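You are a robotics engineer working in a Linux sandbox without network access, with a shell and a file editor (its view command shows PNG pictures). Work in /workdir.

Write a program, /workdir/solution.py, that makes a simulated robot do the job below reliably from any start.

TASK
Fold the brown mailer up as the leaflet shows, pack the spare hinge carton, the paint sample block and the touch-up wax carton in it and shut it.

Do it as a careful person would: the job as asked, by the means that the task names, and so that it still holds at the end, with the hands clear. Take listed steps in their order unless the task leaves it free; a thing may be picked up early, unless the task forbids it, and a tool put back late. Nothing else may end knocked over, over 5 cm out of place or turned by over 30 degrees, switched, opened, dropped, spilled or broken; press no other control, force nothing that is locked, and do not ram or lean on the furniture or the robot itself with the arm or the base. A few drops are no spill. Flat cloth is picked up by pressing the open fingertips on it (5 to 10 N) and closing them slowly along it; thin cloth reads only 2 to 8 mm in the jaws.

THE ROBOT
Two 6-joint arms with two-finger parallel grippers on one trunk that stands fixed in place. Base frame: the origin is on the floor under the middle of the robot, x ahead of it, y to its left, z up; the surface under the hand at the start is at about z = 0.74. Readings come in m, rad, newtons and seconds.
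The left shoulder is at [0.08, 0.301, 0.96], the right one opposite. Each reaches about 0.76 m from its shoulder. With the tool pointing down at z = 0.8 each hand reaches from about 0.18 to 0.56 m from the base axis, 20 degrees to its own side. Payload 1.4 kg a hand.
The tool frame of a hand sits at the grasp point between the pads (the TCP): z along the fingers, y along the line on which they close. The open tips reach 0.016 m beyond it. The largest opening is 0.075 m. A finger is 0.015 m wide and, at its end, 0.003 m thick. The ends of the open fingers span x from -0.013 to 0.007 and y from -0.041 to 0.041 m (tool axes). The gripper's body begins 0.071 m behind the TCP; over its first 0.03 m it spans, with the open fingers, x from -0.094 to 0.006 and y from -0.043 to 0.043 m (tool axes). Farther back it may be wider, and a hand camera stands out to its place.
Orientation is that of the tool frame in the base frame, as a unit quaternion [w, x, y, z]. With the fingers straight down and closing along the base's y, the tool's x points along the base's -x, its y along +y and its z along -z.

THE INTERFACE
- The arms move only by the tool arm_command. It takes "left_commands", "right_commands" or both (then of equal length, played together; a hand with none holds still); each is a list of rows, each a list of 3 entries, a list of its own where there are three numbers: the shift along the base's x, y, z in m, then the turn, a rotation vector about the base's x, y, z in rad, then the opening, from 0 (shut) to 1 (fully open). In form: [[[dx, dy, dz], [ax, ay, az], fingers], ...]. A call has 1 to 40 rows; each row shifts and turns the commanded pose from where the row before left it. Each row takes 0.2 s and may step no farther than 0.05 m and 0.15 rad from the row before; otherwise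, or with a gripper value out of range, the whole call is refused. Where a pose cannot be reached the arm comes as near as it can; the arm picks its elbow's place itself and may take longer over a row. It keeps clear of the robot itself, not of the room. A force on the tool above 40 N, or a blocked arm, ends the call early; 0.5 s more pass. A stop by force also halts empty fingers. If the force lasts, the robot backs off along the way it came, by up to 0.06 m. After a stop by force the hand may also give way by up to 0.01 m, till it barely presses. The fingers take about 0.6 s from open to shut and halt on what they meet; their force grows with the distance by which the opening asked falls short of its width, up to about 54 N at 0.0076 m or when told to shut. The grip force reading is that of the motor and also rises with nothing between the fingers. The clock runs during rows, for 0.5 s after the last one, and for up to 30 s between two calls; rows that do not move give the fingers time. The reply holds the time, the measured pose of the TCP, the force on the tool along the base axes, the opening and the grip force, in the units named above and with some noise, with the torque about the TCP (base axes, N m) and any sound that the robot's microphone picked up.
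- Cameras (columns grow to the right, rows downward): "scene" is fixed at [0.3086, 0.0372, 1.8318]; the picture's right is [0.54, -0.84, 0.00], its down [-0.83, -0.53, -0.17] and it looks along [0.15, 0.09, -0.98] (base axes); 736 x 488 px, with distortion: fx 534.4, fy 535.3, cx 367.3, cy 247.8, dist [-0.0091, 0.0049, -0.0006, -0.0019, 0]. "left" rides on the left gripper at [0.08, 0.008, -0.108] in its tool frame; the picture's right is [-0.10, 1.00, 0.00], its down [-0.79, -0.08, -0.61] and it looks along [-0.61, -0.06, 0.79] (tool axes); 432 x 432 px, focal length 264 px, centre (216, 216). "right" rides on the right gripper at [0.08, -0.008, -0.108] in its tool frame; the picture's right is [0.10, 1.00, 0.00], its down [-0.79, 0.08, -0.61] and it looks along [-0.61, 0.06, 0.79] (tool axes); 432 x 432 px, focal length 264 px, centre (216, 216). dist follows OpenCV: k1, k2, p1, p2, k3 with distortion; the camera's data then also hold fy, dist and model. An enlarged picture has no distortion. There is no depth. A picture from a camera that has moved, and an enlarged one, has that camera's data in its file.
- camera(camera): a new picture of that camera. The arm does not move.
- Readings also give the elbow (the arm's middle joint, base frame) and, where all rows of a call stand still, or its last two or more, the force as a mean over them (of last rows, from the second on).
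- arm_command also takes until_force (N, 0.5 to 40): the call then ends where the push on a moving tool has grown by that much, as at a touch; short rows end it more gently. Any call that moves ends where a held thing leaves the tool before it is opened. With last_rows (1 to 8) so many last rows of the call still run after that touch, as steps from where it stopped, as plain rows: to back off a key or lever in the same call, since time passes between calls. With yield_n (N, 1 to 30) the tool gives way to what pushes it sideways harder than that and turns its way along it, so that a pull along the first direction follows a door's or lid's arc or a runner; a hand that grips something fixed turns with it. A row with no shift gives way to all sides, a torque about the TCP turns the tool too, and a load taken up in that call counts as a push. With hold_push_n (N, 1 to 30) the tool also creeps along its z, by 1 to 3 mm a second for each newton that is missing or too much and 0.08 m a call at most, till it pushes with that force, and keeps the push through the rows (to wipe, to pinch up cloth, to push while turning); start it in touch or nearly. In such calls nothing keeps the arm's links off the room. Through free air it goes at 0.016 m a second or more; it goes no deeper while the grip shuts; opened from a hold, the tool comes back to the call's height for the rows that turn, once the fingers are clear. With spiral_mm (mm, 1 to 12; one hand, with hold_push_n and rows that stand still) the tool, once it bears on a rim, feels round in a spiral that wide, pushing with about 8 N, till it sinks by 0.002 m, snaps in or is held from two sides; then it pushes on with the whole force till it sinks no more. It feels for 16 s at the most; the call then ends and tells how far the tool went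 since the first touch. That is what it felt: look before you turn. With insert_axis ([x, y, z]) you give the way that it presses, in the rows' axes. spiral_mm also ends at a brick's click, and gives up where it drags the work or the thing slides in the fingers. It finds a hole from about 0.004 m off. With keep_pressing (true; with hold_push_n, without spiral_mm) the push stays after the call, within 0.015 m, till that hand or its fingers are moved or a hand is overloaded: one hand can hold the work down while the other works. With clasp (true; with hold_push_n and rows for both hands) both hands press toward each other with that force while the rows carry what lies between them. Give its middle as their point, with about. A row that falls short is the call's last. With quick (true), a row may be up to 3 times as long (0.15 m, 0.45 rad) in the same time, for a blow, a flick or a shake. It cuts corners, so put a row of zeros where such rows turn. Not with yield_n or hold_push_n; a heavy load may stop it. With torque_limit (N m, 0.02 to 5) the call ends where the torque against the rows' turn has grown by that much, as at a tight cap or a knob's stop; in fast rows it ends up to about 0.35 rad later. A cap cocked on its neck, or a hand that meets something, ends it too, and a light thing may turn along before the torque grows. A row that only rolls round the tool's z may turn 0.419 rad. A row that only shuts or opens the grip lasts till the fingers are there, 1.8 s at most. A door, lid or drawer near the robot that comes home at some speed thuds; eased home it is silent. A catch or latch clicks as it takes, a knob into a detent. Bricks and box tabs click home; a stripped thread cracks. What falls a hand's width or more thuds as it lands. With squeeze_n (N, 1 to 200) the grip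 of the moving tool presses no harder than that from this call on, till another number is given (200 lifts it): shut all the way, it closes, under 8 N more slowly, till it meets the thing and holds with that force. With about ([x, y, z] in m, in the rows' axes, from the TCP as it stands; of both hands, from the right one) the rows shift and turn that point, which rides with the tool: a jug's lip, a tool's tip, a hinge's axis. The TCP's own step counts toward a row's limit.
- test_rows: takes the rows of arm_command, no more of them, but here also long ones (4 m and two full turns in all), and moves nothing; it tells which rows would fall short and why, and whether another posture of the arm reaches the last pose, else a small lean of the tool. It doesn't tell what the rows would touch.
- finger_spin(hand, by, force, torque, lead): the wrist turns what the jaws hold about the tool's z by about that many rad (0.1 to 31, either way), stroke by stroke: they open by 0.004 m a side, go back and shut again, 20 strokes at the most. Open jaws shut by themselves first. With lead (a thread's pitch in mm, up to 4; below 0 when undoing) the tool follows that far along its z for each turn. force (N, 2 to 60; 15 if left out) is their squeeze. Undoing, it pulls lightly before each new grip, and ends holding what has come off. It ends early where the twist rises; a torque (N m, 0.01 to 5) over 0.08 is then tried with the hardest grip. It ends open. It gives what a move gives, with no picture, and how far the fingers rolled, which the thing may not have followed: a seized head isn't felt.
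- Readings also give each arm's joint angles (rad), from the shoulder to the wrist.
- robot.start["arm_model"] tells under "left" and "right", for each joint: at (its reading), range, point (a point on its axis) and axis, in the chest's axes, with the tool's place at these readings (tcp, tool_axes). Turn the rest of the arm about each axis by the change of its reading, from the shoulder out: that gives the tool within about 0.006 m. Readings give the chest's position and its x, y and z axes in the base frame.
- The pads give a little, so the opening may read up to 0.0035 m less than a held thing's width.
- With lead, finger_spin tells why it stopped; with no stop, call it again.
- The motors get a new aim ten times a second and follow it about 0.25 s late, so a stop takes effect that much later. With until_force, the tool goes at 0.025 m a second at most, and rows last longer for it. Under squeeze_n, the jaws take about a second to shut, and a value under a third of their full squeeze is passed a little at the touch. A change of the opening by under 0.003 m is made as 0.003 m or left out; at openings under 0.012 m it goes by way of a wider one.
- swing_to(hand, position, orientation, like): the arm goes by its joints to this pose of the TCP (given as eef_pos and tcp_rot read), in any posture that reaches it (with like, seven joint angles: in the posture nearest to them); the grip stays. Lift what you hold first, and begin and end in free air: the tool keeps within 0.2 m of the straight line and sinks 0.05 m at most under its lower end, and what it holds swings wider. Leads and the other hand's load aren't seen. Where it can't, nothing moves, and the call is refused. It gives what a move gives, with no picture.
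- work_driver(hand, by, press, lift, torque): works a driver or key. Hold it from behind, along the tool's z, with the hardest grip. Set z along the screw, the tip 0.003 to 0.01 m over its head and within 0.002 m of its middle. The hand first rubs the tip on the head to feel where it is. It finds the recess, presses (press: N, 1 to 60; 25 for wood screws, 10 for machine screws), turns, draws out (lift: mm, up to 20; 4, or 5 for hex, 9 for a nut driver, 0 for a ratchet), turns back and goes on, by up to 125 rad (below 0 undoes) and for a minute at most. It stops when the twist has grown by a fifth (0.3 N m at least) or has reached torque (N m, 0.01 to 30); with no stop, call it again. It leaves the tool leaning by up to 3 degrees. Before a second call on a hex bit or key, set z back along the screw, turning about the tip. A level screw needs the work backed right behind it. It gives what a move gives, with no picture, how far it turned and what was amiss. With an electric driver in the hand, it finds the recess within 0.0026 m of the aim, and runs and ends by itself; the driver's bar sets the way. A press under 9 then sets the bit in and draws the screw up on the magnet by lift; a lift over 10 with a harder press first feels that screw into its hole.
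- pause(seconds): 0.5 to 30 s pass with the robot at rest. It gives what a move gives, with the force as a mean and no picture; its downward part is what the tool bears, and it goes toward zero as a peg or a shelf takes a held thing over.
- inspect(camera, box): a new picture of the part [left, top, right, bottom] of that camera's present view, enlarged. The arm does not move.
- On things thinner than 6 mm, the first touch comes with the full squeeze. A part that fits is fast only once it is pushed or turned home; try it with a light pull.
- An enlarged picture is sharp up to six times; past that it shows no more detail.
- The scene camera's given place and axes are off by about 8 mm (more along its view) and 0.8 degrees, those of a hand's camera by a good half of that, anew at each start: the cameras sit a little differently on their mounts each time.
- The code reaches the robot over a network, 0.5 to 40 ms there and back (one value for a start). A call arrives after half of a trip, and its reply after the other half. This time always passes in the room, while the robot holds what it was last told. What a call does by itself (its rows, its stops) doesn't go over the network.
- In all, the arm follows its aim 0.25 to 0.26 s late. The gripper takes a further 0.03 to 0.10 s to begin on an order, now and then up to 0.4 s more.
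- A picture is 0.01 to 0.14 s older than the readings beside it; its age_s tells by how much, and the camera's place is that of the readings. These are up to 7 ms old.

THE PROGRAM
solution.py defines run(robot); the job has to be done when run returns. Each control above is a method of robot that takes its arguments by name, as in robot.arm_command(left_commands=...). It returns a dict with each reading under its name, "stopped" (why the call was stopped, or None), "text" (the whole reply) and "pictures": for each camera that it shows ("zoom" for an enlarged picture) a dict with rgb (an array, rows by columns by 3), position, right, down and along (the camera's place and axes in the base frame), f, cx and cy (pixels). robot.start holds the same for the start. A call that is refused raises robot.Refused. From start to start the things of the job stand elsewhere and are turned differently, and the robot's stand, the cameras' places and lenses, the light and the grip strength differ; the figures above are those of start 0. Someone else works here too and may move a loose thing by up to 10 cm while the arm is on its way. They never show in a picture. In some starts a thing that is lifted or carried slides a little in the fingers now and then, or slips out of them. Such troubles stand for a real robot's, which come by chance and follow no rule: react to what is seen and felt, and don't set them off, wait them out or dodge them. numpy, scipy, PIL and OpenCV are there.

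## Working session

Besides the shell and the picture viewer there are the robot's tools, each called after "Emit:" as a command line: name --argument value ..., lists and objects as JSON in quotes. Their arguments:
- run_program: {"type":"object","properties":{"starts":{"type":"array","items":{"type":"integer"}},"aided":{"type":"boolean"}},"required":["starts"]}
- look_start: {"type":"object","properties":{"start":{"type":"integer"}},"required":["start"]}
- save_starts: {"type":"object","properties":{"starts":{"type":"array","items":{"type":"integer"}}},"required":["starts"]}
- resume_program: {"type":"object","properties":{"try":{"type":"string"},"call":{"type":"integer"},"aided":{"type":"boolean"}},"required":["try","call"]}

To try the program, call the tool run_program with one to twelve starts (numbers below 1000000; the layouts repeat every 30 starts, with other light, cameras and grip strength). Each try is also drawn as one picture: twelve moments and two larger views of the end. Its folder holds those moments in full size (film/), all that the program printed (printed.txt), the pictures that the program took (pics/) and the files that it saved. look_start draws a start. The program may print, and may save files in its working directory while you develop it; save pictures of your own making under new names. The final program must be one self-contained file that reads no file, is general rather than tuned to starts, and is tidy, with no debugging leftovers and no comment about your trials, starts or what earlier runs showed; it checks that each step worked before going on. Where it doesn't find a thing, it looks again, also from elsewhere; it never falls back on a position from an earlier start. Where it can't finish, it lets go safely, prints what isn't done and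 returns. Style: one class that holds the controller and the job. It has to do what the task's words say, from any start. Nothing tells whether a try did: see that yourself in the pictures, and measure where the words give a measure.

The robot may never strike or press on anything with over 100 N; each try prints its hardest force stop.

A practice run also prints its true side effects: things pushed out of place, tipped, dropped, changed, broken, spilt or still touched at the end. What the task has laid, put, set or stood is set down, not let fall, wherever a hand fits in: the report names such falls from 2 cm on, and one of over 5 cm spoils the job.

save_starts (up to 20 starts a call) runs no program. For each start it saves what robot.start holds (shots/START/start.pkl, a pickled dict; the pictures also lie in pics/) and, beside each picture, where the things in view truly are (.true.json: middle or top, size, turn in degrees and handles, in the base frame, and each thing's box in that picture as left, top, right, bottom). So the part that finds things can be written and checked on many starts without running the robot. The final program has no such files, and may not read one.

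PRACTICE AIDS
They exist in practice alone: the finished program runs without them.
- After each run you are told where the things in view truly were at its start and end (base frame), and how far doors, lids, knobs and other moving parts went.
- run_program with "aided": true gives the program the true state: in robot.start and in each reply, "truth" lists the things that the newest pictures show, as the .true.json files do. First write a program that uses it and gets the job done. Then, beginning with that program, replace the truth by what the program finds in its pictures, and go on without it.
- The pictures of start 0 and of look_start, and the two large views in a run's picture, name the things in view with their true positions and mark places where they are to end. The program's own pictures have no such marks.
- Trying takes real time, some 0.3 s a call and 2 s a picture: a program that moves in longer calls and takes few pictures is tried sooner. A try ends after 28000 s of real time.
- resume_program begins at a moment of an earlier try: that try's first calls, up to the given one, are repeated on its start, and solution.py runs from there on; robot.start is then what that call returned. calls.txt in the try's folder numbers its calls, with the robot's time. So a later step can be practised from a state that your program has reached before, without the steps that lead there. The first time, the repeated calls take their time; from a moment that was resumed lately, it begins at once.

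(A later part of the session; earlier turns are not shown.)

```bash
cd /workdir; ls; wc -l src/* dev/*.py | tail -80; cat src/head.py
```

```text
dev
pics
runs
shots
solution.py
src
start0
   190 src/sight.py
     8 dev/build.py
    21 dev/cal1.py
    57 dev/cal2.py
    17 dev/cal3.py
    52 dev/dev.py
    53 dev/dry.py
    25 dev/dry2.py
    13 dev/e1.py
    18 dev/e2.py
    12 dev/e3.py
    12 dev/e4.py
    11 dev/e5.py
    23 dev/e6.py
    17 dev/e7.py
    21 dev/e8.py
    16 dev/e9.py
    23 dev/ed.py
    25 dev/f1.py
    20 dev/f2.py
    13 dev/g1.py
    27 dev/g2.py
    23 dev/g3.py
    28 dev/g4.py
    12 dev/g5.py
    16 dev/g6.py
    20 dev/g7.py
     8 dev/g8.py
    55 dev/geo.py
     6 dev/h1.py
    14 dev/h10.py
    12 dev/h11.py
    10 dev/h12.py
    12 dev/h13.py
    13 dev/h14.py
    13 dev/h15.py
     5 dev/h2.py
     9 dev/h3.py
    10 dev/h4.py
     7 dev/h5.py
    17 dev/h6.py
     7 dev/h7.py
     9 dev/h8.py
     7 dev/h9.py
    10 dev/i1.py
     7 dev/i2.py
    11 dev/j1.py
    16 dev/j2.py
     9 dev/j3.py
     8 dev/j4.py
    19 dev/j5.py
    11 dev/k1.py
    12 dev/k2.py
     8 dev/k3.py
    12 dev/k4.py
     4 dev/k5.py
     8 dev/k6.py
     5 dev/k7.py
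     4 dev/k8.py
     7 dev/k9.py
     5 dev/l1.py
     5 dev/l2.py
   183 dev/lib.py
     3 dev/look.py
    23 dev/m1.py
    18 dev/mont.py
    17 dev/n1.py
    29 dev/opt.py
    14 dev/plot.py
   854 dev/prims.py
     6 dev/show.py
    20 dev/t0.py
    24 dev/t1.py
    20 dev/t2.py
     9 dev/t3.py
    19 dev/t4.py
    46 dev/t5.py
    14 dev/util.py
    22 dev/vis.py
  3064 total
"""Folds a roll-end mailer from its flat blank, packs three things into it and shuts it.

Mailer frame: u runs along the long walls, v from the front wall toward the lid, z up from the table.
Lengths are in metres and angles in degrees, unless a name says otherwise.
"""
import math
import re
from types import SimpleNamespace

import cv2
import numpy as np
from scipy.ndimage import gaussian_filter1d
from scipy.optimize import least_squares, minimize
from scipy.spatial.transform import Rotation

X, Y, Z = np.eye(3)
HANDS = ('left', 'right')
CAMERAS = (*HANDS, 'scene')
TABLE = 0.74
TIP = 0.016
CARD = 0.003
OPEN = 0.075

# Per moving joint: its motor's stiffness in N m / rad and lag in rad; then what its reading misses: the play in rad,
# the droop in rad for each metre that the hand hangs out, and the share of the motor's lag that the link yields too.
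JOINTS = [0, 1, 3, 4, 5, 6]
STIFFNESS = np.array([80, 80, 80, 10, 10, 10.0])
FRICTION = np.array([0.005, 0.021, 0.017, 0.015, 0.013, 0.011])
SAG = np.array([0, 0.001, -0.005, 0, 0, 0])
PLAY = np.array([0.0023, 0.0009, 0.0003, 0.0006, 0.0012, 0.0014])
DROOP = np.array([0, 0.022, 0.014, 0.095, 0.135, 0])
YIELD = 0.1

# Outer points of a hand, from its fingertips: the tips, its body, its camera and the wrist.
HAND = np.array([[0, 0, 0], [-0.094, 0.05, -0.09], [-0.094, -0.05, -0.09], [0.006, 0.05, -0.09], [0.006, -0.05, -0.09],
                 [0.1, 0, -0.135], [-0.07, 0, -0.22], [-0.02, 0, -0.22]])

# Length, width and height of the things to pack.
HINGE, PAINT, WAX = 'spare hinge carton', 'paint sample block', 'touch-up wax carton'
GOODS = {HINGE: (0.085, 0.048, 0.020), PAINT: (0.080, 0.050, 0.016), WAX: (0.080, 0.030, 0.018)}
LABEL = (0.048, 0.014)

# The blank, in mm: parent, a point on the crease, the way the panel runs from it, and its outline.
EAR = [(100, 64.5), (154, 64.8), (157, 68), (157, 109), (132, 122.5), (100, 124.5)]
WING = [(92, 128), (107, 131), (122, 142), (136, 158), (147, 178), (147, 219), (92, 238)]
PANELS = {
    'base': (None, (0, 0), (0, 1), [(-103.2, -61.5), (103.2, -61.5), (103.2, 61.5), (-103.2, 61.5)]),
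    'front': ('base', (0, -61.5), (0, -1), [(-100, -61.5), (100, -61.5), (100, -126), (-100, -126)]),
    'back': ('base', (0, 61.5), (0, 1), [(-100, 61.5), (100, 61.5), (100, 126.3), (-100, 126.3)]),
    'lid': ('back', (0, 126.3), (0, 1), [(-92, 126.3), (92, 126.3), (92, 246.1), (-92, 246.1)]),
    'flap': ('lid', (0, 246.1), (0, 1), [(-87, 246.1), (87, 246.1), (87, 285), (82, 298), (69, 303),
                                         (-69, 303), (-82, 298), (-87, 285)]),
    **{name + side: (parent if parent in ('base', 'front', 'back', 'lid') else parent + side,
                     (s * crease, 0), (s, 0), [(s * u, v) for u, v in outline])
       for side, s in (('-', -1), ('+', 1))
       for name, parent, crease, outline in (
           ('front ear', 'front', 100, [(u, -v) for u, v in EAR]),
           ('back ear', 'back', 100, EAR),
           ('wing', 'lid', 92, WING),
           ('outer', 'base', 103.2, [(103.2, -62.8), (168.2, -62.8), (168.2, 62.8), (103.2, 62.8)]),
           ('top', 'outer', 168.2, [(168.2, -59.5), (175.2, -59.5), (175.2, 59.5), (168.2, 59.5)]),
           ('inner', 'top', 175.2, [(175.2, -59.5), (237.7, -56.5), (237.7, 56.5), (175.2, 59.5)]))}}
NAMES = list(PANELS)
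CUT, CREASE, SLOT = range(3)


def sin(a):
    return np.sin(np.radians(a))


def cos(a):
    return np.cos(np.radians(a))


def unit(v):
    return np.asarray(v, float) / np.linalg.norm(v, axis=-1, keepdims=True)


def spin(vector):
    """The rotation matrix of a rotation vector in rad."""
    return cv2.Rodrigues(np.asarray(vector, float))[0]


def turn(axis, angle):
    return spin(unit(axis) * math.radians(angle))


def rotvec(R):
    return Rotation.from_matrix(R).as_rotvec()


def dots(a, b):
    return (a * b).sum(-1)


def wrap(a, period=360):
    return (a + period / 2) % period - period / 2


def heading(a):
    return np.array([cos(a), sin(a), 0])


def outward(h):
    """The level direction from the robot's middle to the side of hand h."""
    return Y if h == 'left' else -Y


def other(h):
    return 'right' if h == 'left' else 'left'


def polar(d, angle):
    """The radial and tangential directions of a panel that lay along d and is raised by angle."""
    return cos(angle) * d + sin(angle) * Z, cos(angle) * Z - sin(angle) * d


def lean(d, angle, x):
    """The axes of a hand that points down, with its wrist leaning toward d and its camera on the side x."""
    z = -cos(angle) * Z - sin(angle) * unit(d)
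    x = unit(x - z * (z @ x))
    return np.stack([x, np.cross(z, x), z], 1)


def near_side(d):
    """The level direction square to d on the robot's side."""
    x = np.cross(Z, d)
    return x if x[0] < 0 else -x


def stance(d, angle, back=0, twist=0):
    """A hand that closes along d, leans toward d, is then tipped back toward the robot and rolled about its fingers."""
    x = near_side(d)
    return turn(np.cross(Z, x), back) @ lean(d, angle, x) @ turn(Z, twist)


def slant(d, angle):
    """A hand that leans toward d; when low, it is rolled to keep its body off the table."""
    x = near_side(d)
    return turn(np.cross(d, x), np.clip(angle - 55, 0, 20)) @ lean(d, angle, x)


def corner(R, d):
    """The point of the shut fingertips that leads along d, from their middle."""
    points = np.array([R @ [x, y, 0] for x in (-0.007, 0.006) for y in (-0.003, 0.003)])
    weights = np.exp(points @ d / 0.001)
    return weights @ points / weights.sum()


def to(p=None, R=None, width=None, force=(0, 0, 0), rows=None):
    """A waypoint of the fingertips: place, axes, opening (None keeps each), the push in N and the rows to take."""
    return SimpleNamespace(p=p, R=R, width=width, force=np.array(force, float), rows=rows)
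```

```bash
cd /workdir; cat src/init.py src/motion.py src/job.py
```

```text
    """The controller and the job."""

    def __init__(self, robot):
        self.robot, self.reading, self.clicks = robot, robot.start, 0
        self.arms = {h: self.build_arm(h) for h in HANDS}
        self.errors = np.zeros(12 * len(CAMERAS) + 6)
        self.stand = np.zeros(3)
        self.box = self.table = None
        self.cut_pieces()
        self.scene = self.prepare(robot.start['pictures']['scene'])
        for h in HANDS:
            self.take_pose(h)
    # ---- Moving the arms ----

    def build_arm(self, h):
        """The model of one arm; calibrate finds the offsets of its joints."""
        model, chest = self.reading['arm_model'][h], np.array(self.reading['chest position'])
        arm = SimpleNamespace(
            at=np.array(model['at'])[JOINTS], limits=np.array(model['range'])[JOINTS].T, offset=np.zeros(6),
            points=np.array(model['point'])[JOINTS] + chest, axes=unit(np.array(model['axis'])[JOINTS]),
            R=Rotation.from_matrix(np.array(model['tool_axes']).T).as_matrix(), slip=np.zeros(6))
        arm.tip = np.array(model['tcp']) + chest + TIP * arm.R[:, 2]
        return arm

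    def joints(self, h):
        """The true joint angles."""
        arm, q = self.arms[h], self.joint_readings(h)
        return q + arm.offset + self.bend(h, q) - YIELD * (arm.pull - q)

    def width(self, h):
        return self.reading[h + '_gripper_width']

    def forward(self, h, q, stand=None):
        """Fingertips, tool axes, and a point on each joint's axis with that axis. stand: the trunk's tilts and rise."""
        arm, stand = self.arms[h], self.stand if stand is None else stand
        R, points, axes = spin([stand[0], stand[1], 0]), [], []
        t = (0.92 + stand[2]) * Z - 0.92 * R[:, 2]
        for point, axis, angle in zip(arm.points, arm.axes, q - arm.at):
            points.append(R @ point + t)
            axes.append(R @ axis)
            Q = spin(axes[-1] * angle)
            R, t = Q @ R, Q @ (t - points[-1]) + points[-1]
        return R @ arm.tip + t, R @ arm.R, np.array(points), np.array(axes)

    def inverse(self, h, p, R, q):
        """The joint angles nearest to q that give this pose, and by how much they miss it."""
        for _ in range(60):
            tip, Q, points, axes = self.forward(h, q)
            error = np.r_[p - tip, 0.2 * cv2.Rodrigues(R @ Q.T)[0].ravel()]
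            if np.linalg.norm(error) < 1e-4:
                break
            J = np.r_[np.cross(axes, tip - points).T, 0.2 * axes.T]
            step = np.linalg.solve(J.T @ J + 1e-4 * np.eye(6), J.T @ error)
            q = np.clip(q + step * min(1, 0.4 / np.abs(step).max()), *(self.arms[h].limits + self.arms[h].offset))
        return q, np.linalg.norm(error)

    def posture(self, h, p, R, margin=0.0):
        """Joint angles that give this pose with that much room to their limits, or None."""
        arm = self.arms[h]
        low, high = arm.limits + arm.offset
        for roll in (arm.q[5], 1.5, -1.5):
            q, miss = self.inverse(h, p, R, np.r_[arm.q[:5], roll])
            if miss < 0.002 and min(*(q - low), *(high - q)) >= margin:
                return q
        return None

    def tip(self, h):
        return self.forward(h, self.joints(h))[0]

    def take_pose(self, h):
        """Goes on from where the arm is."""
        arm = self.arms[h]
        arm.pull = self.joint_readings(h)
        arm.q = self.joints(h)
        arm.goal = to(*self.forward(h, arm.q)[:2], self.width(h))
        arm.sent = (np.array(self.reading[h + '_eef_pos']),
                    Rotation.from_quat(np.roll(self.reading[h + '_tcp_rot'], -1)).as_matrix())

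    def aim(self, h, p, R, force, behind):
        """The TCP pose to command so that the soft joints bring the fingertips to this pose and push with force."""
        arm = self.arms[h]
        q, miss = self.inverse(h, p, R, arm.q)
        if miss > 0.004:
            raise RuntimeError(f'the {h} hand cannot reach {np.round(p, 2)}')
        arm.slip, arm.q = np.clip(arm.slip + (q - arm.q) / 0.002, -1, 1), q
        _, _, points, axes = self.forward(h, q)
        torque = np.cross(axes, p - behind * R[:, 2] - points) @ force
        arm.pull = q - arm.offset - self.bend(h, q) + (1 + YIELD) * torque / STIFFNESS
        q = np.clip(arm.pull + FRICTION * arm.slip + SAG, arm.limits[0] + 0.003, arm.limits[1] - 0.003)
        p, R = self.forward(h, q, np.zeros(3))[:2]
        return p - TIP * R[:, 2], R

    def move(self, paths, speed=0.025, rate=0.1, wait=0, behind=0, **options):
        """Moves the hands together through their waypoints, at speed m and rate rad a row, then waits so many rows.

        The push acts at the fingertips, or that far behind them."""
        paths = {h: path if isinstance(path, list) else [path] for h, path in paths.items()}
        goals, steps = {h: self.arms[h].goal for h in paths}, []
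        for i in range(max(map(len, paths.values()))):
            legs, count = {}, 1
            for h, path in paths.items():
                a, b = goals[h], path[i] if i < len(path) else to(force=goals[h].force)
                goals[h] = to(a.p if b.p is None else np.array(b.p), a.R if b.R is None else b.R,
                              a.width if b.width is None else b.width, b.force)
                legs[h] = a, goals[h], rotvec(goals[h].R @ a.R.T)
                count = max(count, b.rows or math.ceil(max(np.linalg.norm(goals[h].p - a.p) / speed,
                                                           np.linalg.norm(legs[h][2]) / rate) - 1e-6))
            steps += [{h: to(a.p + k * (b.p - a.p), spin(k * r) @ a.R, b.width, a.force + k * (b.force - a.force))
                       for h, (a, b, r) in legs.items()} for k in np.arange(1, count + 1) / count]
        before = {h: dict(vars(self.arms[h])) for h in paths}
        try:
            steps = [{h: (*self.aim(h, w.p, w.R, w.force, behind), w.width) for h, w in step.items()} for step in steps]
        except RuntimeError:
            for h in paths:
                vars(self.arms[h]).update(before[h])
            raise
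        for h in paths:
            self.arms[h].goal = goals[h]
        self.send(steps + steps[-1:] * wait, options)

    def send(self, steps, options):
        """Plays a list of commanded poses. Raises if the robot stops short of them."""
        while steps:
            rows, reached = {h: [] for h in steps[0]}, []
            for i, step in enumerate(steps):
                legs = {h: (p - self.arms[h].sent[0], rotvec(R @ self.arms[h].sent[1].T)) for h, (p, R, _) in step.items()}
                count = math.ceil(max(max(np.linalg.norm(d) / 0.049, np.linalg.norm(r) / 0.149, 0.5) for d, r in legs.values()))
                if len(reached) + count > 40:
                    break
                reached += [i] * count
                for h, leg in legs.items():
                    shift, roll = np.round(np.array(leg) / count, 4)
                    rows[h] += [[shift.tolist(), roll.tolist(), float(np.clip(step[h][2] / OPEN, 0, 1))]] * count
                    p, R = self.arms[h].sent
                    self.arms[h].sent = p + count * shift, spin(count * roll) @ R
            self.reading = self.robot.arm_command(**{h + '_commands': r for h, r in rows.items()}, **options)
            self.clicks += self.reading.get('heard', '').count('click')
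            stop = self.reading['stopped'] or next((v for k, v in self.reading.items() if 'out of reach' in k), None)
            if not stop:
                steps = steps[reached[-1] + 1:]
                continue
            plans = {h: dict(vars(self.arms[h])) for h in rows}
            for h in rows:
                self.take_pose(h)
            if 'held thing' not in stop:
                raise RuntimeError(stop)
            for h in rows:
                vars(self.arms[h]).update(plans[h], sent=self.arms[h].sent)
            steps = steps[reached[min(int(re.search(r'row (\d+)', stop)[1]), len(reached)) - 1]:]

    def track(self, h, path, load=None, limit=6, gain=0.6, level=False, speed=0.01, **options):
        """Follows a path one waypoint at a time and adds the load, up to limit N, that makes up for the lag."""
        load, count = np.zeros(3) if load is None else load, 2 if level else 3
        for w in path:
            force = w.force + load
            force[:2] *= min(1, limit / max(np.linalg.norm(force[:2]), 1e-6))
            force[2] = w.force[2] + np.clip(load[2], -4, 5)
            self.move({h: to(w.p, w.R, w.width, force, w.rows)}, speed, **options)
            tip, _, points, axes = self.forward(h, self.joints(h))
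            lag, J = (self.arms[h].goal.p - tip)[:count], np.cross(axes, tip - points).T[:count]
            if np.linalg.norm(lag) > 0.02:
                raise RuntimeError(f'the {h} hand is blocked')
            load = force - w.force + gain * np.pad(np.linalg.solve(J * (1 + YIELD) / STIFFNESS @ J.T, lag), (0, 3 - count))
        return load

    def joint_path(self, h, q, width=None):
        start = self.arms[h].q
        count = int(np.abs(q - start).max() / 0.3) + 1
        return [to(*self.forward(h, start + k * (q - start))[:2], width) for k in np.arange(1, count + 1) / count]

    def swing(self, h, p, R, width=None):
        """Goes to a pose through free air, turning each joint steadily."""
        q = self.posture(h, p, R)
        if q is None:
            raise RuntimeError(f'the {h} hand cannot reach {np.round(p, 2)}')
        self.move({h: self.joint_path(h, q, width)}, 0.04, 0.14)

    def shift(self, h, *steps, speed=0.025):
        """Takes the push off a hand and moves it by these steps."""
        self.move({h: [to(rows=2)] + [to(p) for p in self.arms[h].goal.p + np.cumsum(steps, 0)]}, speed)

    def pause(self, seconds):
        self.reading = self.robot.pause(seconds=seconds)

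    def anchor(self, h):
        """Makes the commanded pose known again, by naming it outright."""
        self.take_pose(h)
        p, R = self.arms[h].sent
        self.reading = self.robot.swing_to(hand=h, position=p.tolist(), like=self.reading[h + '_joint angles'],
                                           orientation=np.roll(Rotation.from_matrix(R).as_quat(), 1).tolist())

    def rest(self, *hands):
        """Lifts the hands and takes them to the sides, out of the scene camera's way."""
        paths = {}
        for h in hands:
            goal = self.arms[h].goal
            self.move({h: to(np.maximum(goal.p, [-1, -1, TABLE + 0.11]))}, 0.04)
            q = self.posture(h, 0.17 * X + 0.55 * outward(h) + (TABLE + 0.2) * Z, lean(X, 0, -0.5 * X - outward(h)))
            paths[h] = self.joint_path(h, q)
        self.move(paths, 0.04, 0.14)

    def joint_readings(self, h):
        return np.array(self.reading[h + '_joint angles'])[JOINTS]

    def bend(self, h, q):
        """How far each link stands beyond its motor when the hand touches nothing."""
        tip, R, points, axes = self.forward(h, q)
        return DROOP * np.cross(tip + R @ [-0.04, 0, -0.1] - points, axes)[:, 2] - PLAY * self.arms[h].slip

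    def free_air(self, p, R, height):
        """Whether the hand is that high over the table, and clear of the trunk and of what stands behind the work."""
        body = p + HAND @ R.T
        trunk = (body[:, 0] < 0.21) & (np.abs(body[:, 1]) < 0.47) & (body[:, 2] < 0.94)
        return body[:, 2].min() > TABLE + height and body[:, 0].max() < self.table.far - 0.03 and not trunk.any()
    # ---- The job ----

    def place(self, u, v, z):
        """A point of the mailer frame in the base frame."""
        return np.r_[self.box[:2], TABLE + z] + u * heading(self.box[3]) + v * heading(self.box[3] + 90)
```

```bash
cd /workdir; cat src/sight.py src/find.py
```

```text
    # ---- Seeing the mailer ----

    def cut_pieces(self):
        """Cuts the blank's edges, creases and slots into short pieces that can be sought in a picture."""
        rows, self.sides = [], []
        for k, (parent, hinge, out, outline) in enumerate(PANELS.values()):
            corners = np.array(outline, float)
            children = [c for c in PANELS.values() if c[0] == NAMES[k]]
            sides = []
            for a, b in zip(corners, np.roll(corners, -1, 0)):
                normal = unit([b[1] - a[1], a[0] - b[0]])
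                normal *= np.sign(normal @ (a - corners.mean(0)))
                sides.append([*normal, -normal @ a / 1000])
                own = parent and normal @ out < -0.999
                if not own and any(normal @ c[2] > 0.999 for c in children):
                    continue
                count = round(np.linalg.norm(b - a) / 20)
                for i in range(count):
                    p, q = (a + (b - a) * (i + f) / count for f in (0.06, 0.94))
                    notch = NAMES[k] == 'front' and not own and min(abs(p[0]), abs(q[0])) < 10
                    if not notch:
                        rows.append([k, CREASE if own else CUT, *p, *q, *normal])
            self.sides.append(sides + sides[:1] * (8 - len(sides)))
        rows += [[0, SLOT, u, v - 12, u, v + 12, 1, 0] for u in (-96.8, 96.8) for v in (-32.4, 32.4)]
        rows = np.array(rows)
        self.sides = np.array(self.sides)
        self.owner, self.kind = rows[:, :2].T.astype(int)
        self.ends = np.pad(rows[:, 2:6].reshape(-1, 2, 2) / 1000, ((0, 0), (0, 0), (0, 1)))
        self.outward = np.pad(rows[:, 6:], ((0, 0), (0, 1)))
        self.parent = np.array([NAMES.index(p[0] or 'base') for p in PANELS.values()])
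        self.hinge = np.array([[*p[1], 0] for p in PANELS.values()]) / 1000
        self.axis = np.cross([[*p[2], 0] for p in PANELS.values()], Z)
        self.carries = np.eye(len(NAMES))
        for k in range(1, len(NAMES)):
            self.carries[k] += self.carries[self.parent[k]]

    def panel_frames(self, box):
        """The place of every panel for the state box: u, v, z of the base, its yaw and two tilts, then the folds."""
        R = [turn(Z, box[3]) @ spin(np.radians([box[4], box[5], 0]))]
        t = [box[:3] + (TABLE + CARD / 2) * Z]
        for k in range(1, len(NAMES)):
            Q, up = turn(self.axis[k], box[5 + k]), self.parent[k]
            R.append(R[up] @ Q)
            t.append(t[up] + R[up] @ (self.hinge[k] - Q @ self.hinge[k]))
        return np.array(R), np.array(t)

    def hidden(self, points, eye, R, t):
        """Which points a panel hides from the eye."""
        p = np.einsum('pkj,kji->pki', points[:, None] - t, R)
        e = np.einsum('kj,kji->ki', eye - t, R)
        share = p[..., 2] / (p[..., 2] - e[:, 2] + 1e-12)
        hit = p + share[..., None] * (e - p)
        hit[..., 2] = 1
        inside = np.einsum('pki,ksi->pks', hit, self.sides).max(2) < 0.0003
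        return (inside & (share < 1) & (share * np.linalg.norm(e - p, axis=2) > 0.0045)).any(1)

    def lines(self, view, box):
        """The pieces that the camera should see: where they lie in the picture and how they should look."""
        R, t = self.panel_frames(box)
        own, kind, crease = self.owner, self.kind, self.kind == CREASE
        ends = np.einsum('nij,nej->nei', R[own], self.ends) + t[own, None]
        middle, along = ends.mean(1), unit(ends[:, 1] - ends[:, 0])
        ray = unit(view.eye - middle)
        face, other = R[own, :, 2], R[self.parent[own], :, 2]
        outward = np.einsum('nij,nj->ni', R[own], self.outward)
        across = unit(np.cross(along, ray))
        fold = box[5 + own]
        front, behind = dots(face, ray) > 0, dots(other, ray) > 0
        band = (kind == SLOT) | ((kind == CUT) & (dots(outward, ray) > 0.1))
        flat = crease & (np.abs(fold) < 25)
        shift = face * np.where(front, CARD / 2, -CARD / 2)[:, None] * (~band | (kind == SLOT))[:, None]
        inner = unit(face + other + 1e-9) * np.sign(fold + 1e-9)[:, None]
        hollow = (front == (fold > 0)) & (behind == (fold > 0))
        reach = CARD / 2 * np.where(hollow, 1 / np.maximum(cos(fold / 2), 0.4), -1)
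        shift[crease & ~flat] = (inner * reach[:, None])[crease & ~flat]
        width = np.where(kind == SLOT, 0.004 * dots(outward, across), CARD * dots(face, across))
        width = np.abs(np.where(flat, 0.008 * dots(outward, across), width))
        ends, middle = ends + shift[:, None], middle + shift
        local = (ends - view.eye) @ view.axes
        depth = np.maximum(local[..., 2], 0.01)
        pixels = view.f * local[..., :2] / depth[..., None] + view.centre
        size = np.array(view.shade.shape[::-1])
        keep = (depth.min(1) > 0.03) & ((pixels > 2) & (pixels < size - 3)).all((1, 2))
        keep &= (np.linalg.norm(pixels[:, 1] - pixels[:, 0], axis=1) > 6) & (front | ~(flat | (kind == SLOT)))
        keep[keep] = ~self.hidden(middle[keep], view.eye, R, t)
        pixels, middle, depth = pixels[keep], middle[keep], depth[keep].mean(1)
        normal = unit(pixels[:, 1] - pixels[:, 0])[:, ::-1] * [1, -1]
        slope = np.c_[normal, -dots(normal, pixels.mean(1) - view.centre) / view.f]
        slope = (slope * view.f / depth[:, None]) @ view.axes.T
        pivots, axes = np.einsum('kij,kj->ki', R, self.hinge) + t, np.einsum('kij,kj->ki', R, self.axis)
        folds = dots(np.cross(middle[:, None] - pivots, slope[:, None]), axes) * self.carries[own[keep]]
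        turns = np.cross(middle - t[0], slope) @ np.stack([Z, R[0, :, 0], R[0, :, 1]], 1)
        return SimpleNamespace(
            piece=np.flatnonzero(keep), pixels=pixels, normal=normal, band=band[keep], flat=flat[keep],
            width=width[keep] * view.f / depth, by_box=np.c_[slope, np.radians(np.c_[turns, folds[:, 1:]])],
            by_eye=-np.c_[slope, np.cross(middle - view.eye, slope)], blur=np.where(crease[keep], 0.0005, 0.0003) * view.f / depth)

    @staticmethod
    def evidence(view, lines, reach):
        """For each line and each sideways offset up to reach pixels: how much likelier than chance it lies there."""
        pad = 12
        offsets = np.arange(-reach - pad, reach + pad + 1)
        a, b = lines.pixels[:, :1], lines.pixels[:, 1:]
        grid = (a + np.linspace(0, 1, 14)[:, None] * (b - a))[:, :, None] + offsets[:, None] * lines.normal[:, None, None]
        grid = (grid - 0.5).astype(np.float32).reshape(-1, len(offsets), 2)
        shade, blind = (cv2.remap(im, grid, None, cv2.INTER_LINEAR, borderValue=1).reshape(len(a), 14, -1)
                        for im in (view.shade, view.blind))
        slope = np.gradient(shade, axis=2)
        trimmed = np.sort(slope, axis=1)[:, 2:-2].mean(1)
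        step = np.abs(trimmed - gaussian_filter1d(trimmed, 4, axis=1))
        busy = np.abs(slope).mean(1)
        busy = np.maximum(busy - np.median(busy, axis=1, keepdims=True), 0)
        rows, at = np.arange(len(a))[:, None], np.arange(pad, len(offsets) - pad)

        def aside(table, by):
            x = at + by[:, None]
            i = np.floor(x).astype(int)
            return table[rows, i] * (i + 1 - x) + table[rows, i + 1] * (x - i)

        half = np.clip(lines.width / 2, 1, pad - 2)
        band = np.sqrt(aside(busy, half) * aside(busy, -half))
        level = gaussian_filter1d(shade.mean(1), 0.8, axis=1)
        valley = np.maximum(np.minimum(aside(level, half + 1), aside(level, -half - 1)) - level[:, at], 0)
        strength = np.where(lines.flat[:, None], np.minimum(valley / 0.015, 2.2),
                            np.where(lines.band[:, None], np.maximum(band / 0.012, np.minimum(valley / 0.03, 3)), step[:, at] / 0.004))
        score = np.log1p(strength ** 2) ** 2
        seen = blind.max(1)[:, at] < 0.5
        usual = ((score * seen).sum(1, keepdims=True) + 10) / (seen.sum(1, keepdims=True) + 10)
        return np.where(seen, 0.25 + 0.75 * score / usual, 1)

    @staticmethod
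    def best_match(odds, slopes, blur, start, tries, scatter):
        """The unknowns, in units of their spread, that put most lines on edges; the lines were drawn for start."""
        reach, count = odds.shape[1] // 2, len(start)
        offsets, rows = np.arange(-reach, reach + 1.0), np.arange(len(odds))
        x = start + scatter * np.random.default_rng(0).normal(size=(tries, count)) * (np.arange(tries) > 0)[:, None]
        for width in [w for w in (6, 4, 2.5, 1.5) if w < reach / 4] + [0.9]:
            mass = gaussian_filter1d(odds, width, axis=1, mode='nearest')
            edge = gaussian_filter1d(odds - 0.24, width, axis=1, mode='nearest')
            pull = gaussian_filter1d((odds - 0.24) * offsets, width, axis=1, mode='nearest') / edge
            for _ in range(5):
                at = (x - start) @ slopes.T
                i = np.clip(np.round(at).astype(int) + reach, 0, 2 * reach)
                weight = (edge / (mass + 1))[rows, i] * (np.abs(at) < reach) / (0.6 * width ** 2 + blur ** 2)
                weighted = slopes.T * weight[:, None]
                stiffness = weighted @ slopes + np.eye(count)
                x = np.linalg.solve(stiffness, weighted @ (pull[rows, i] + slopes @ start)[..., None])[..., 0]
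        gain = np.log(mass[rows, i]) * (np.abs(at) < reach)
        best = np.argmax(gain.sum(1) - dots(x, x) / 2)
        return x[best], stiffness[best], gain[best]

    def prepare(self, picture):
        """A picture as log brightness and as blueness against the wood, with masks of wood or card and of the robot."""
        rgb = np.asarray(picture['rgb'], np.float32)
        view = SimpleNamespace(
            shade=cv2.GaussianBlur(np.log(rgb.mean(2) + 12), (0, 0), 0.6), f=picture['f'],
            centre=np.array([picture['cx'], picture['cy']]), eye=np.array(picture['position'], float),
            axes=Rotation.from_matrix(np.array([picture[k] for k in ('right', 'down', 'along')]).T).as_matrix())
        soft = np.log(cv2.GaussianBlur(rgb, (0, 0), 0.8) + 4)
        tint, light = soft[..., 2] - soft[..., 0], soft.mean(2)
        cells = self.plan(view, np.dstack([tint, light, np.ones_like(tint)]), np.array([0.5, 0, TABLE]), 80, 0.01)
        cells = cells[cells[..., 2] > 0.999]
        cells = cells if len(cells) > 100 else np.dstack([tint, light]).reshape(-1, 2)
        wood = np.median(cells[np.abs(cells[:, 0] - np.percentile(cells[:, 0], 25) - 0.02) < 0.08], axis=0)
        view.tint = tint - wood[0]
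        view.wood = np.abs(view.tint) < 0.2
        grey = ((view.tint > 0.2) & (view.tint - 0.3 * (light - wood[1]) > 0.4)).astype(np.uint8)
        view.blind = cv2.dilate(cv2.morphologyEx(grey, cv2.MORPH_OPEN, np.ones((5, 5))), np.ones((9, 9))).astype(np.float32)
        return view

    def fit(self, views, box, box_spread, eye_spreads):
        """Moves the cameras and the mailer's state till the model lies on the pictures' edges.

        The columns of all spreads are the same independent unknowns, each of unit variance."""
        x = np.zeros(box_spread.shape[1])
        for stage, (tries, scatter) in enumerate(((128, 1), (16, 0.3), (1, 0), (1, 0))):
            moved = [self.nudged(view, spread @ x) for view, spread in zip(views, eye_spreads)]
            lines = [self.lines(view, box + box_spread @ x) for view in moved]
            slopes = np.concatenate([l.by_box @ box_spread + l.by_eye @ e for l, e in zip(lines, eye_spreads)])
            if len(slopes) < 4:
                return SimpleNamespace(box=box, score=0)
            reach = 16 - 2 * stage if stage else int(np.clip(3 * np.percentile(np.linalg.norm(slopes, axis=1), 80), 10, 45))
            odds = np.concatenate([self.evidence(view, l, reach) for view, l in zip(moved, lines) if len(l.piece)])
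            x, stiffness, gain = self.best_match(odds, slopes, np.concatenate([l.blur for l in lines]), x, tries, scatter)
        return SimpleNamespace(box=box + box_spread @ x, score=gain.sum() - x @ x / 2, x=x, stiffness=stiffness, gain=gain,
                               lines=lines, views=[self.nudged(view, spread @ x) for view, spread in zip(views, eye_spreads)])

    @staticmethod
    def nudged(view, move):
        return SimpleNamespace(**{**vars(view), 'eye': view.eye + move[:3], 'axes': spin(move[3:]) @ view.axes})
    # ---- Finding things ----

    def view(self, camera, target=None, radius=None):
        """A new picture, the scene camera's enlarged round target, with the camera's place corrected."""
        if target is None:
            picture = self.robot.camera(camera=camera)['pictures'][camera]
        else:
            whole = self.scene
            eye, axes = self.true_eye(camera, None, None, whole.eye, whole.axes, self.errors)[:2]
            local, size = (target - eye) @ axes, whole.shade.shape[::-1]
            half = np.minimum(whole.f * radius / local[2], np.array(size) / 2)
            middle = np.clip(whole.f * local[:2] / local[2] + whole.centre, half, size - half)
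            box = [int(x) for x in (*(middle - half), *(middle + half))]
            picture = self.robot.inspect(camera=camera, box=box)['pictures']['zoom']
        view = self.prepare(picture)
        read = (self.joint_readings(camera), self.joints(camera) - self.arms[camera].offset) if camera in HANDS else (0, 0)
        view.given = camera, *read, view.eye, view.axes
        view.eye, view.axes = self.true_eye(*view.given, self.errors)[:2]
        return view

    @staticmethod
    def plan(view, image, centre, size, step, yaw=0):
        """The image on the level plane through centre, size cells wide: columns run along yaw, rows square to it."""
        a, b = step * heading(yaw), step * heading(yaw + 90)
        lens = np.array([[view.f, 0, view.centre[0] - 0.5], [0, view.f, view.centre[1] - 0.5], [0, 0, 1]])
        H = lens @ view.axes.T @ np.stack([a, b, centre - size // 2 * (a + b) - view.eye], 1)
        ahead = H[2, 0] * np.arange(size) + H[2, 1] * np.arange(size)[:, None] + H[2, 2] > 0
        flat = cv2.warpPerspective(image.astype(np.float32), H, (size, size), flags=cv2.INTER_LINEAR | cv2.WARP_INVERSE_MAP)
        flat[~ahead] = 0
        return flat

    def survey(self):
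        """Maps the bare table top, and finds its near edge and the foot of what stands behind the work."""
        view, step, size = self.view('scene'), 0.005, 320
        bare = self.plan(view, view.wood, np.array([0.5, 0, TABLE]), size, step) > 0.5
        labels = cv2.connectedComponents(cv2.morphologyEx(bare.astype(np.uint8), cv2.MORPH_OPEN, np.ones((5, 5))))[1]
        bare = (labels == np.argmax(np.bincount(labels[labels > 0]))).astype(np.uint8)
        taken = cv2.morphologyEx(1 - bare, cv2.MORPH_OPEN, np.ones((25, 25))) > 0
        bare = cv2.morphologyEx(bare, cv2.MORPH_CLOSE, np.ones((7, 7)))
        along, x = (np.arange(size) - size // 2) * step, (np.arange(size) - size // 2) * step + 0.5
        near = np.median(x[np.argmax(~taken[np.abs(along) < 0.45], axis=1)])
        behind = taken[np.abs(along) < 0.3] & (x > near + 0.35) | (x > 1)
        self.table = SimpleNamespace(near=near, far=x[np.argmax(behind, axis=1)].min(), x=x, y=along,
                                     room=cv2.distanceTransform(bare, cv2.DIST_L2, 3) * step)

    def blank_candidates(self, view, centre, span, yaws):
        """The likeliest places (x, y, yaw) of the flat blank within span of centre, by its dark lines."""
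        step, half = 0.002, 156
        stencils = np.zeros((2, 2 * half + 1, 2 * half + 1), np.float32)
        for (a, b), kind in zip(np.round(self.ends[..., :2] / step).astype(int) + half, self.kind):
            run = np.abs(b - a)
            if run.min() <= 1:
                cv2.line(stencils[int(run[1] > run[0])], a.tolist(), b.tolist(), 4 if kind == SLOT else 1)
        reach, found = round(span / step), []
        wood = cv2.erode(cv2.morphologyEx(view.wood.astype(np.uint8), cv2.MORPH_CLOSE, np.ones((7, 7))), np.ones((5, 5)))
        for yaw in yaws:
            shade, mask = (self.plan(view, im, centre, 2 * (half + reach) + 1, step, yaw) for im in (view.shade, wood))
            score = 0
            for across, stencil in enumerate(stencils):
                level = gaussian_filter1d(shade, 4, axis=1 - across)
                valley = np.clip((gaussian_filter1d(level, 2.5, axis=across) - level) / 0.01, 0, 2.5)
                valley = gaussian_filter1d(valley, 1.2, axis=across)
                valley = (valley - gaussian_filter1d(valley, 6, axis=across)) * mask
                score = score + cv2.matchTemplate(valley.astype(np.float32), stencil, cv2.TM_CCORR)
            _, best, _, (i, j) = cv2.minMaxLoc(score)
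            found.append((best, *(centre + step * ((i - reach) * heading(yaw) + (j - reach) * heading(yaw + 90)))[:2], yaw))
        return [f[1:] for f in sorted(found, reverse=True)[:4]]

    def seek_blank(self, view, centre, span, yaws, eye_spread):
        """The best fit among the candidates."""
        fits = [self.fit([view], np.r_[x, y, 0, yaw, np.zeros(len(NAMES) + 1)], np.zeros((len(NAMES) + 5, 6)), [eye_spread])
                for x, y, yaw in self.blank_candidates(view, centre, span, yaws)]
        return max(fits, key=lambda f: f.score)

    def spot_goods(self, view, name, around, span, floor=0.0):
        """The middle of the underside and the yaw of a thing that shows whole within span of around, or None."""
        length, width, height = GOODS[name]
        step, size = 0.001, 2 * round(span / 0.001) + 121
        bottom, top = (np.array([*around[:2], TABLE + floor + z]) for z in (0, height))
        if name == PAINT:
            shade = self.plan(view, view.shade, top, size, step)
            ground = cv2.morphologyEx(shade, cv2.MORPH_OPEN, np.ones((23, 23)))
            mask = (shade - ground > 0.55) & (ground > 1) & (self.plan(view, view.tint, top, size, step) > 0.15)
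            length, width = LABEL
        else:
            colour = (view.tint > 0.52 if name == HINGE else view.tint < -0.27).astype(np.uint8)
            colour = cv2.morphologyEx(colour, cv2.MORPH_OPEN, np.ones((2, 2)), anchor=(0, 0))
            upper, lower = (cv2.morphologyEx(self.plan(view, colour, p, size, step), cv2.MORPH_CLOSE, np.ones((17, 17)))
                            for p in (top, bottom))
            mask = np.minimum(upper, lower) > 0.5
        found = []
        for blob in cv2.findContours(cv2.morphologyEx(mask.astype(np.uint8), cv2.MORPH_CLOSE, np.ones((5, 5))),
                                     cv2.RETR_EXTERNAL, cv2.CHAIN_APPROX_SIMPLE)[0]:
            middle, (a, b), yaw = cv2.minAreaRect(blob)
            a, b, yaw = (a, b, yaw) if a > b else (b, a, yaw + 90)
            misfit = max(abs((a + 1) * step - length), abs((b + 1) * step - width))
            place = bottom + step * np.r_[np.array(middle) - size // 2, 0]
            if misfit > 0.008 or cv2.contourArea(cv2.convexHull(blob)) < 0.78 * a * b:
                continue
            if name == PAINT:
                around_label = self.plan(view, view.wood, place + height * Z, 141, step, yaw)
                if around_label[50:91, 35:106].mean() > 0.35 or around_label.mean() < 0.4:
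                    continue
            found.append((misfit, place, yaw))
        return min(found, key=lambda f: f[0])[1:] if found else None
```

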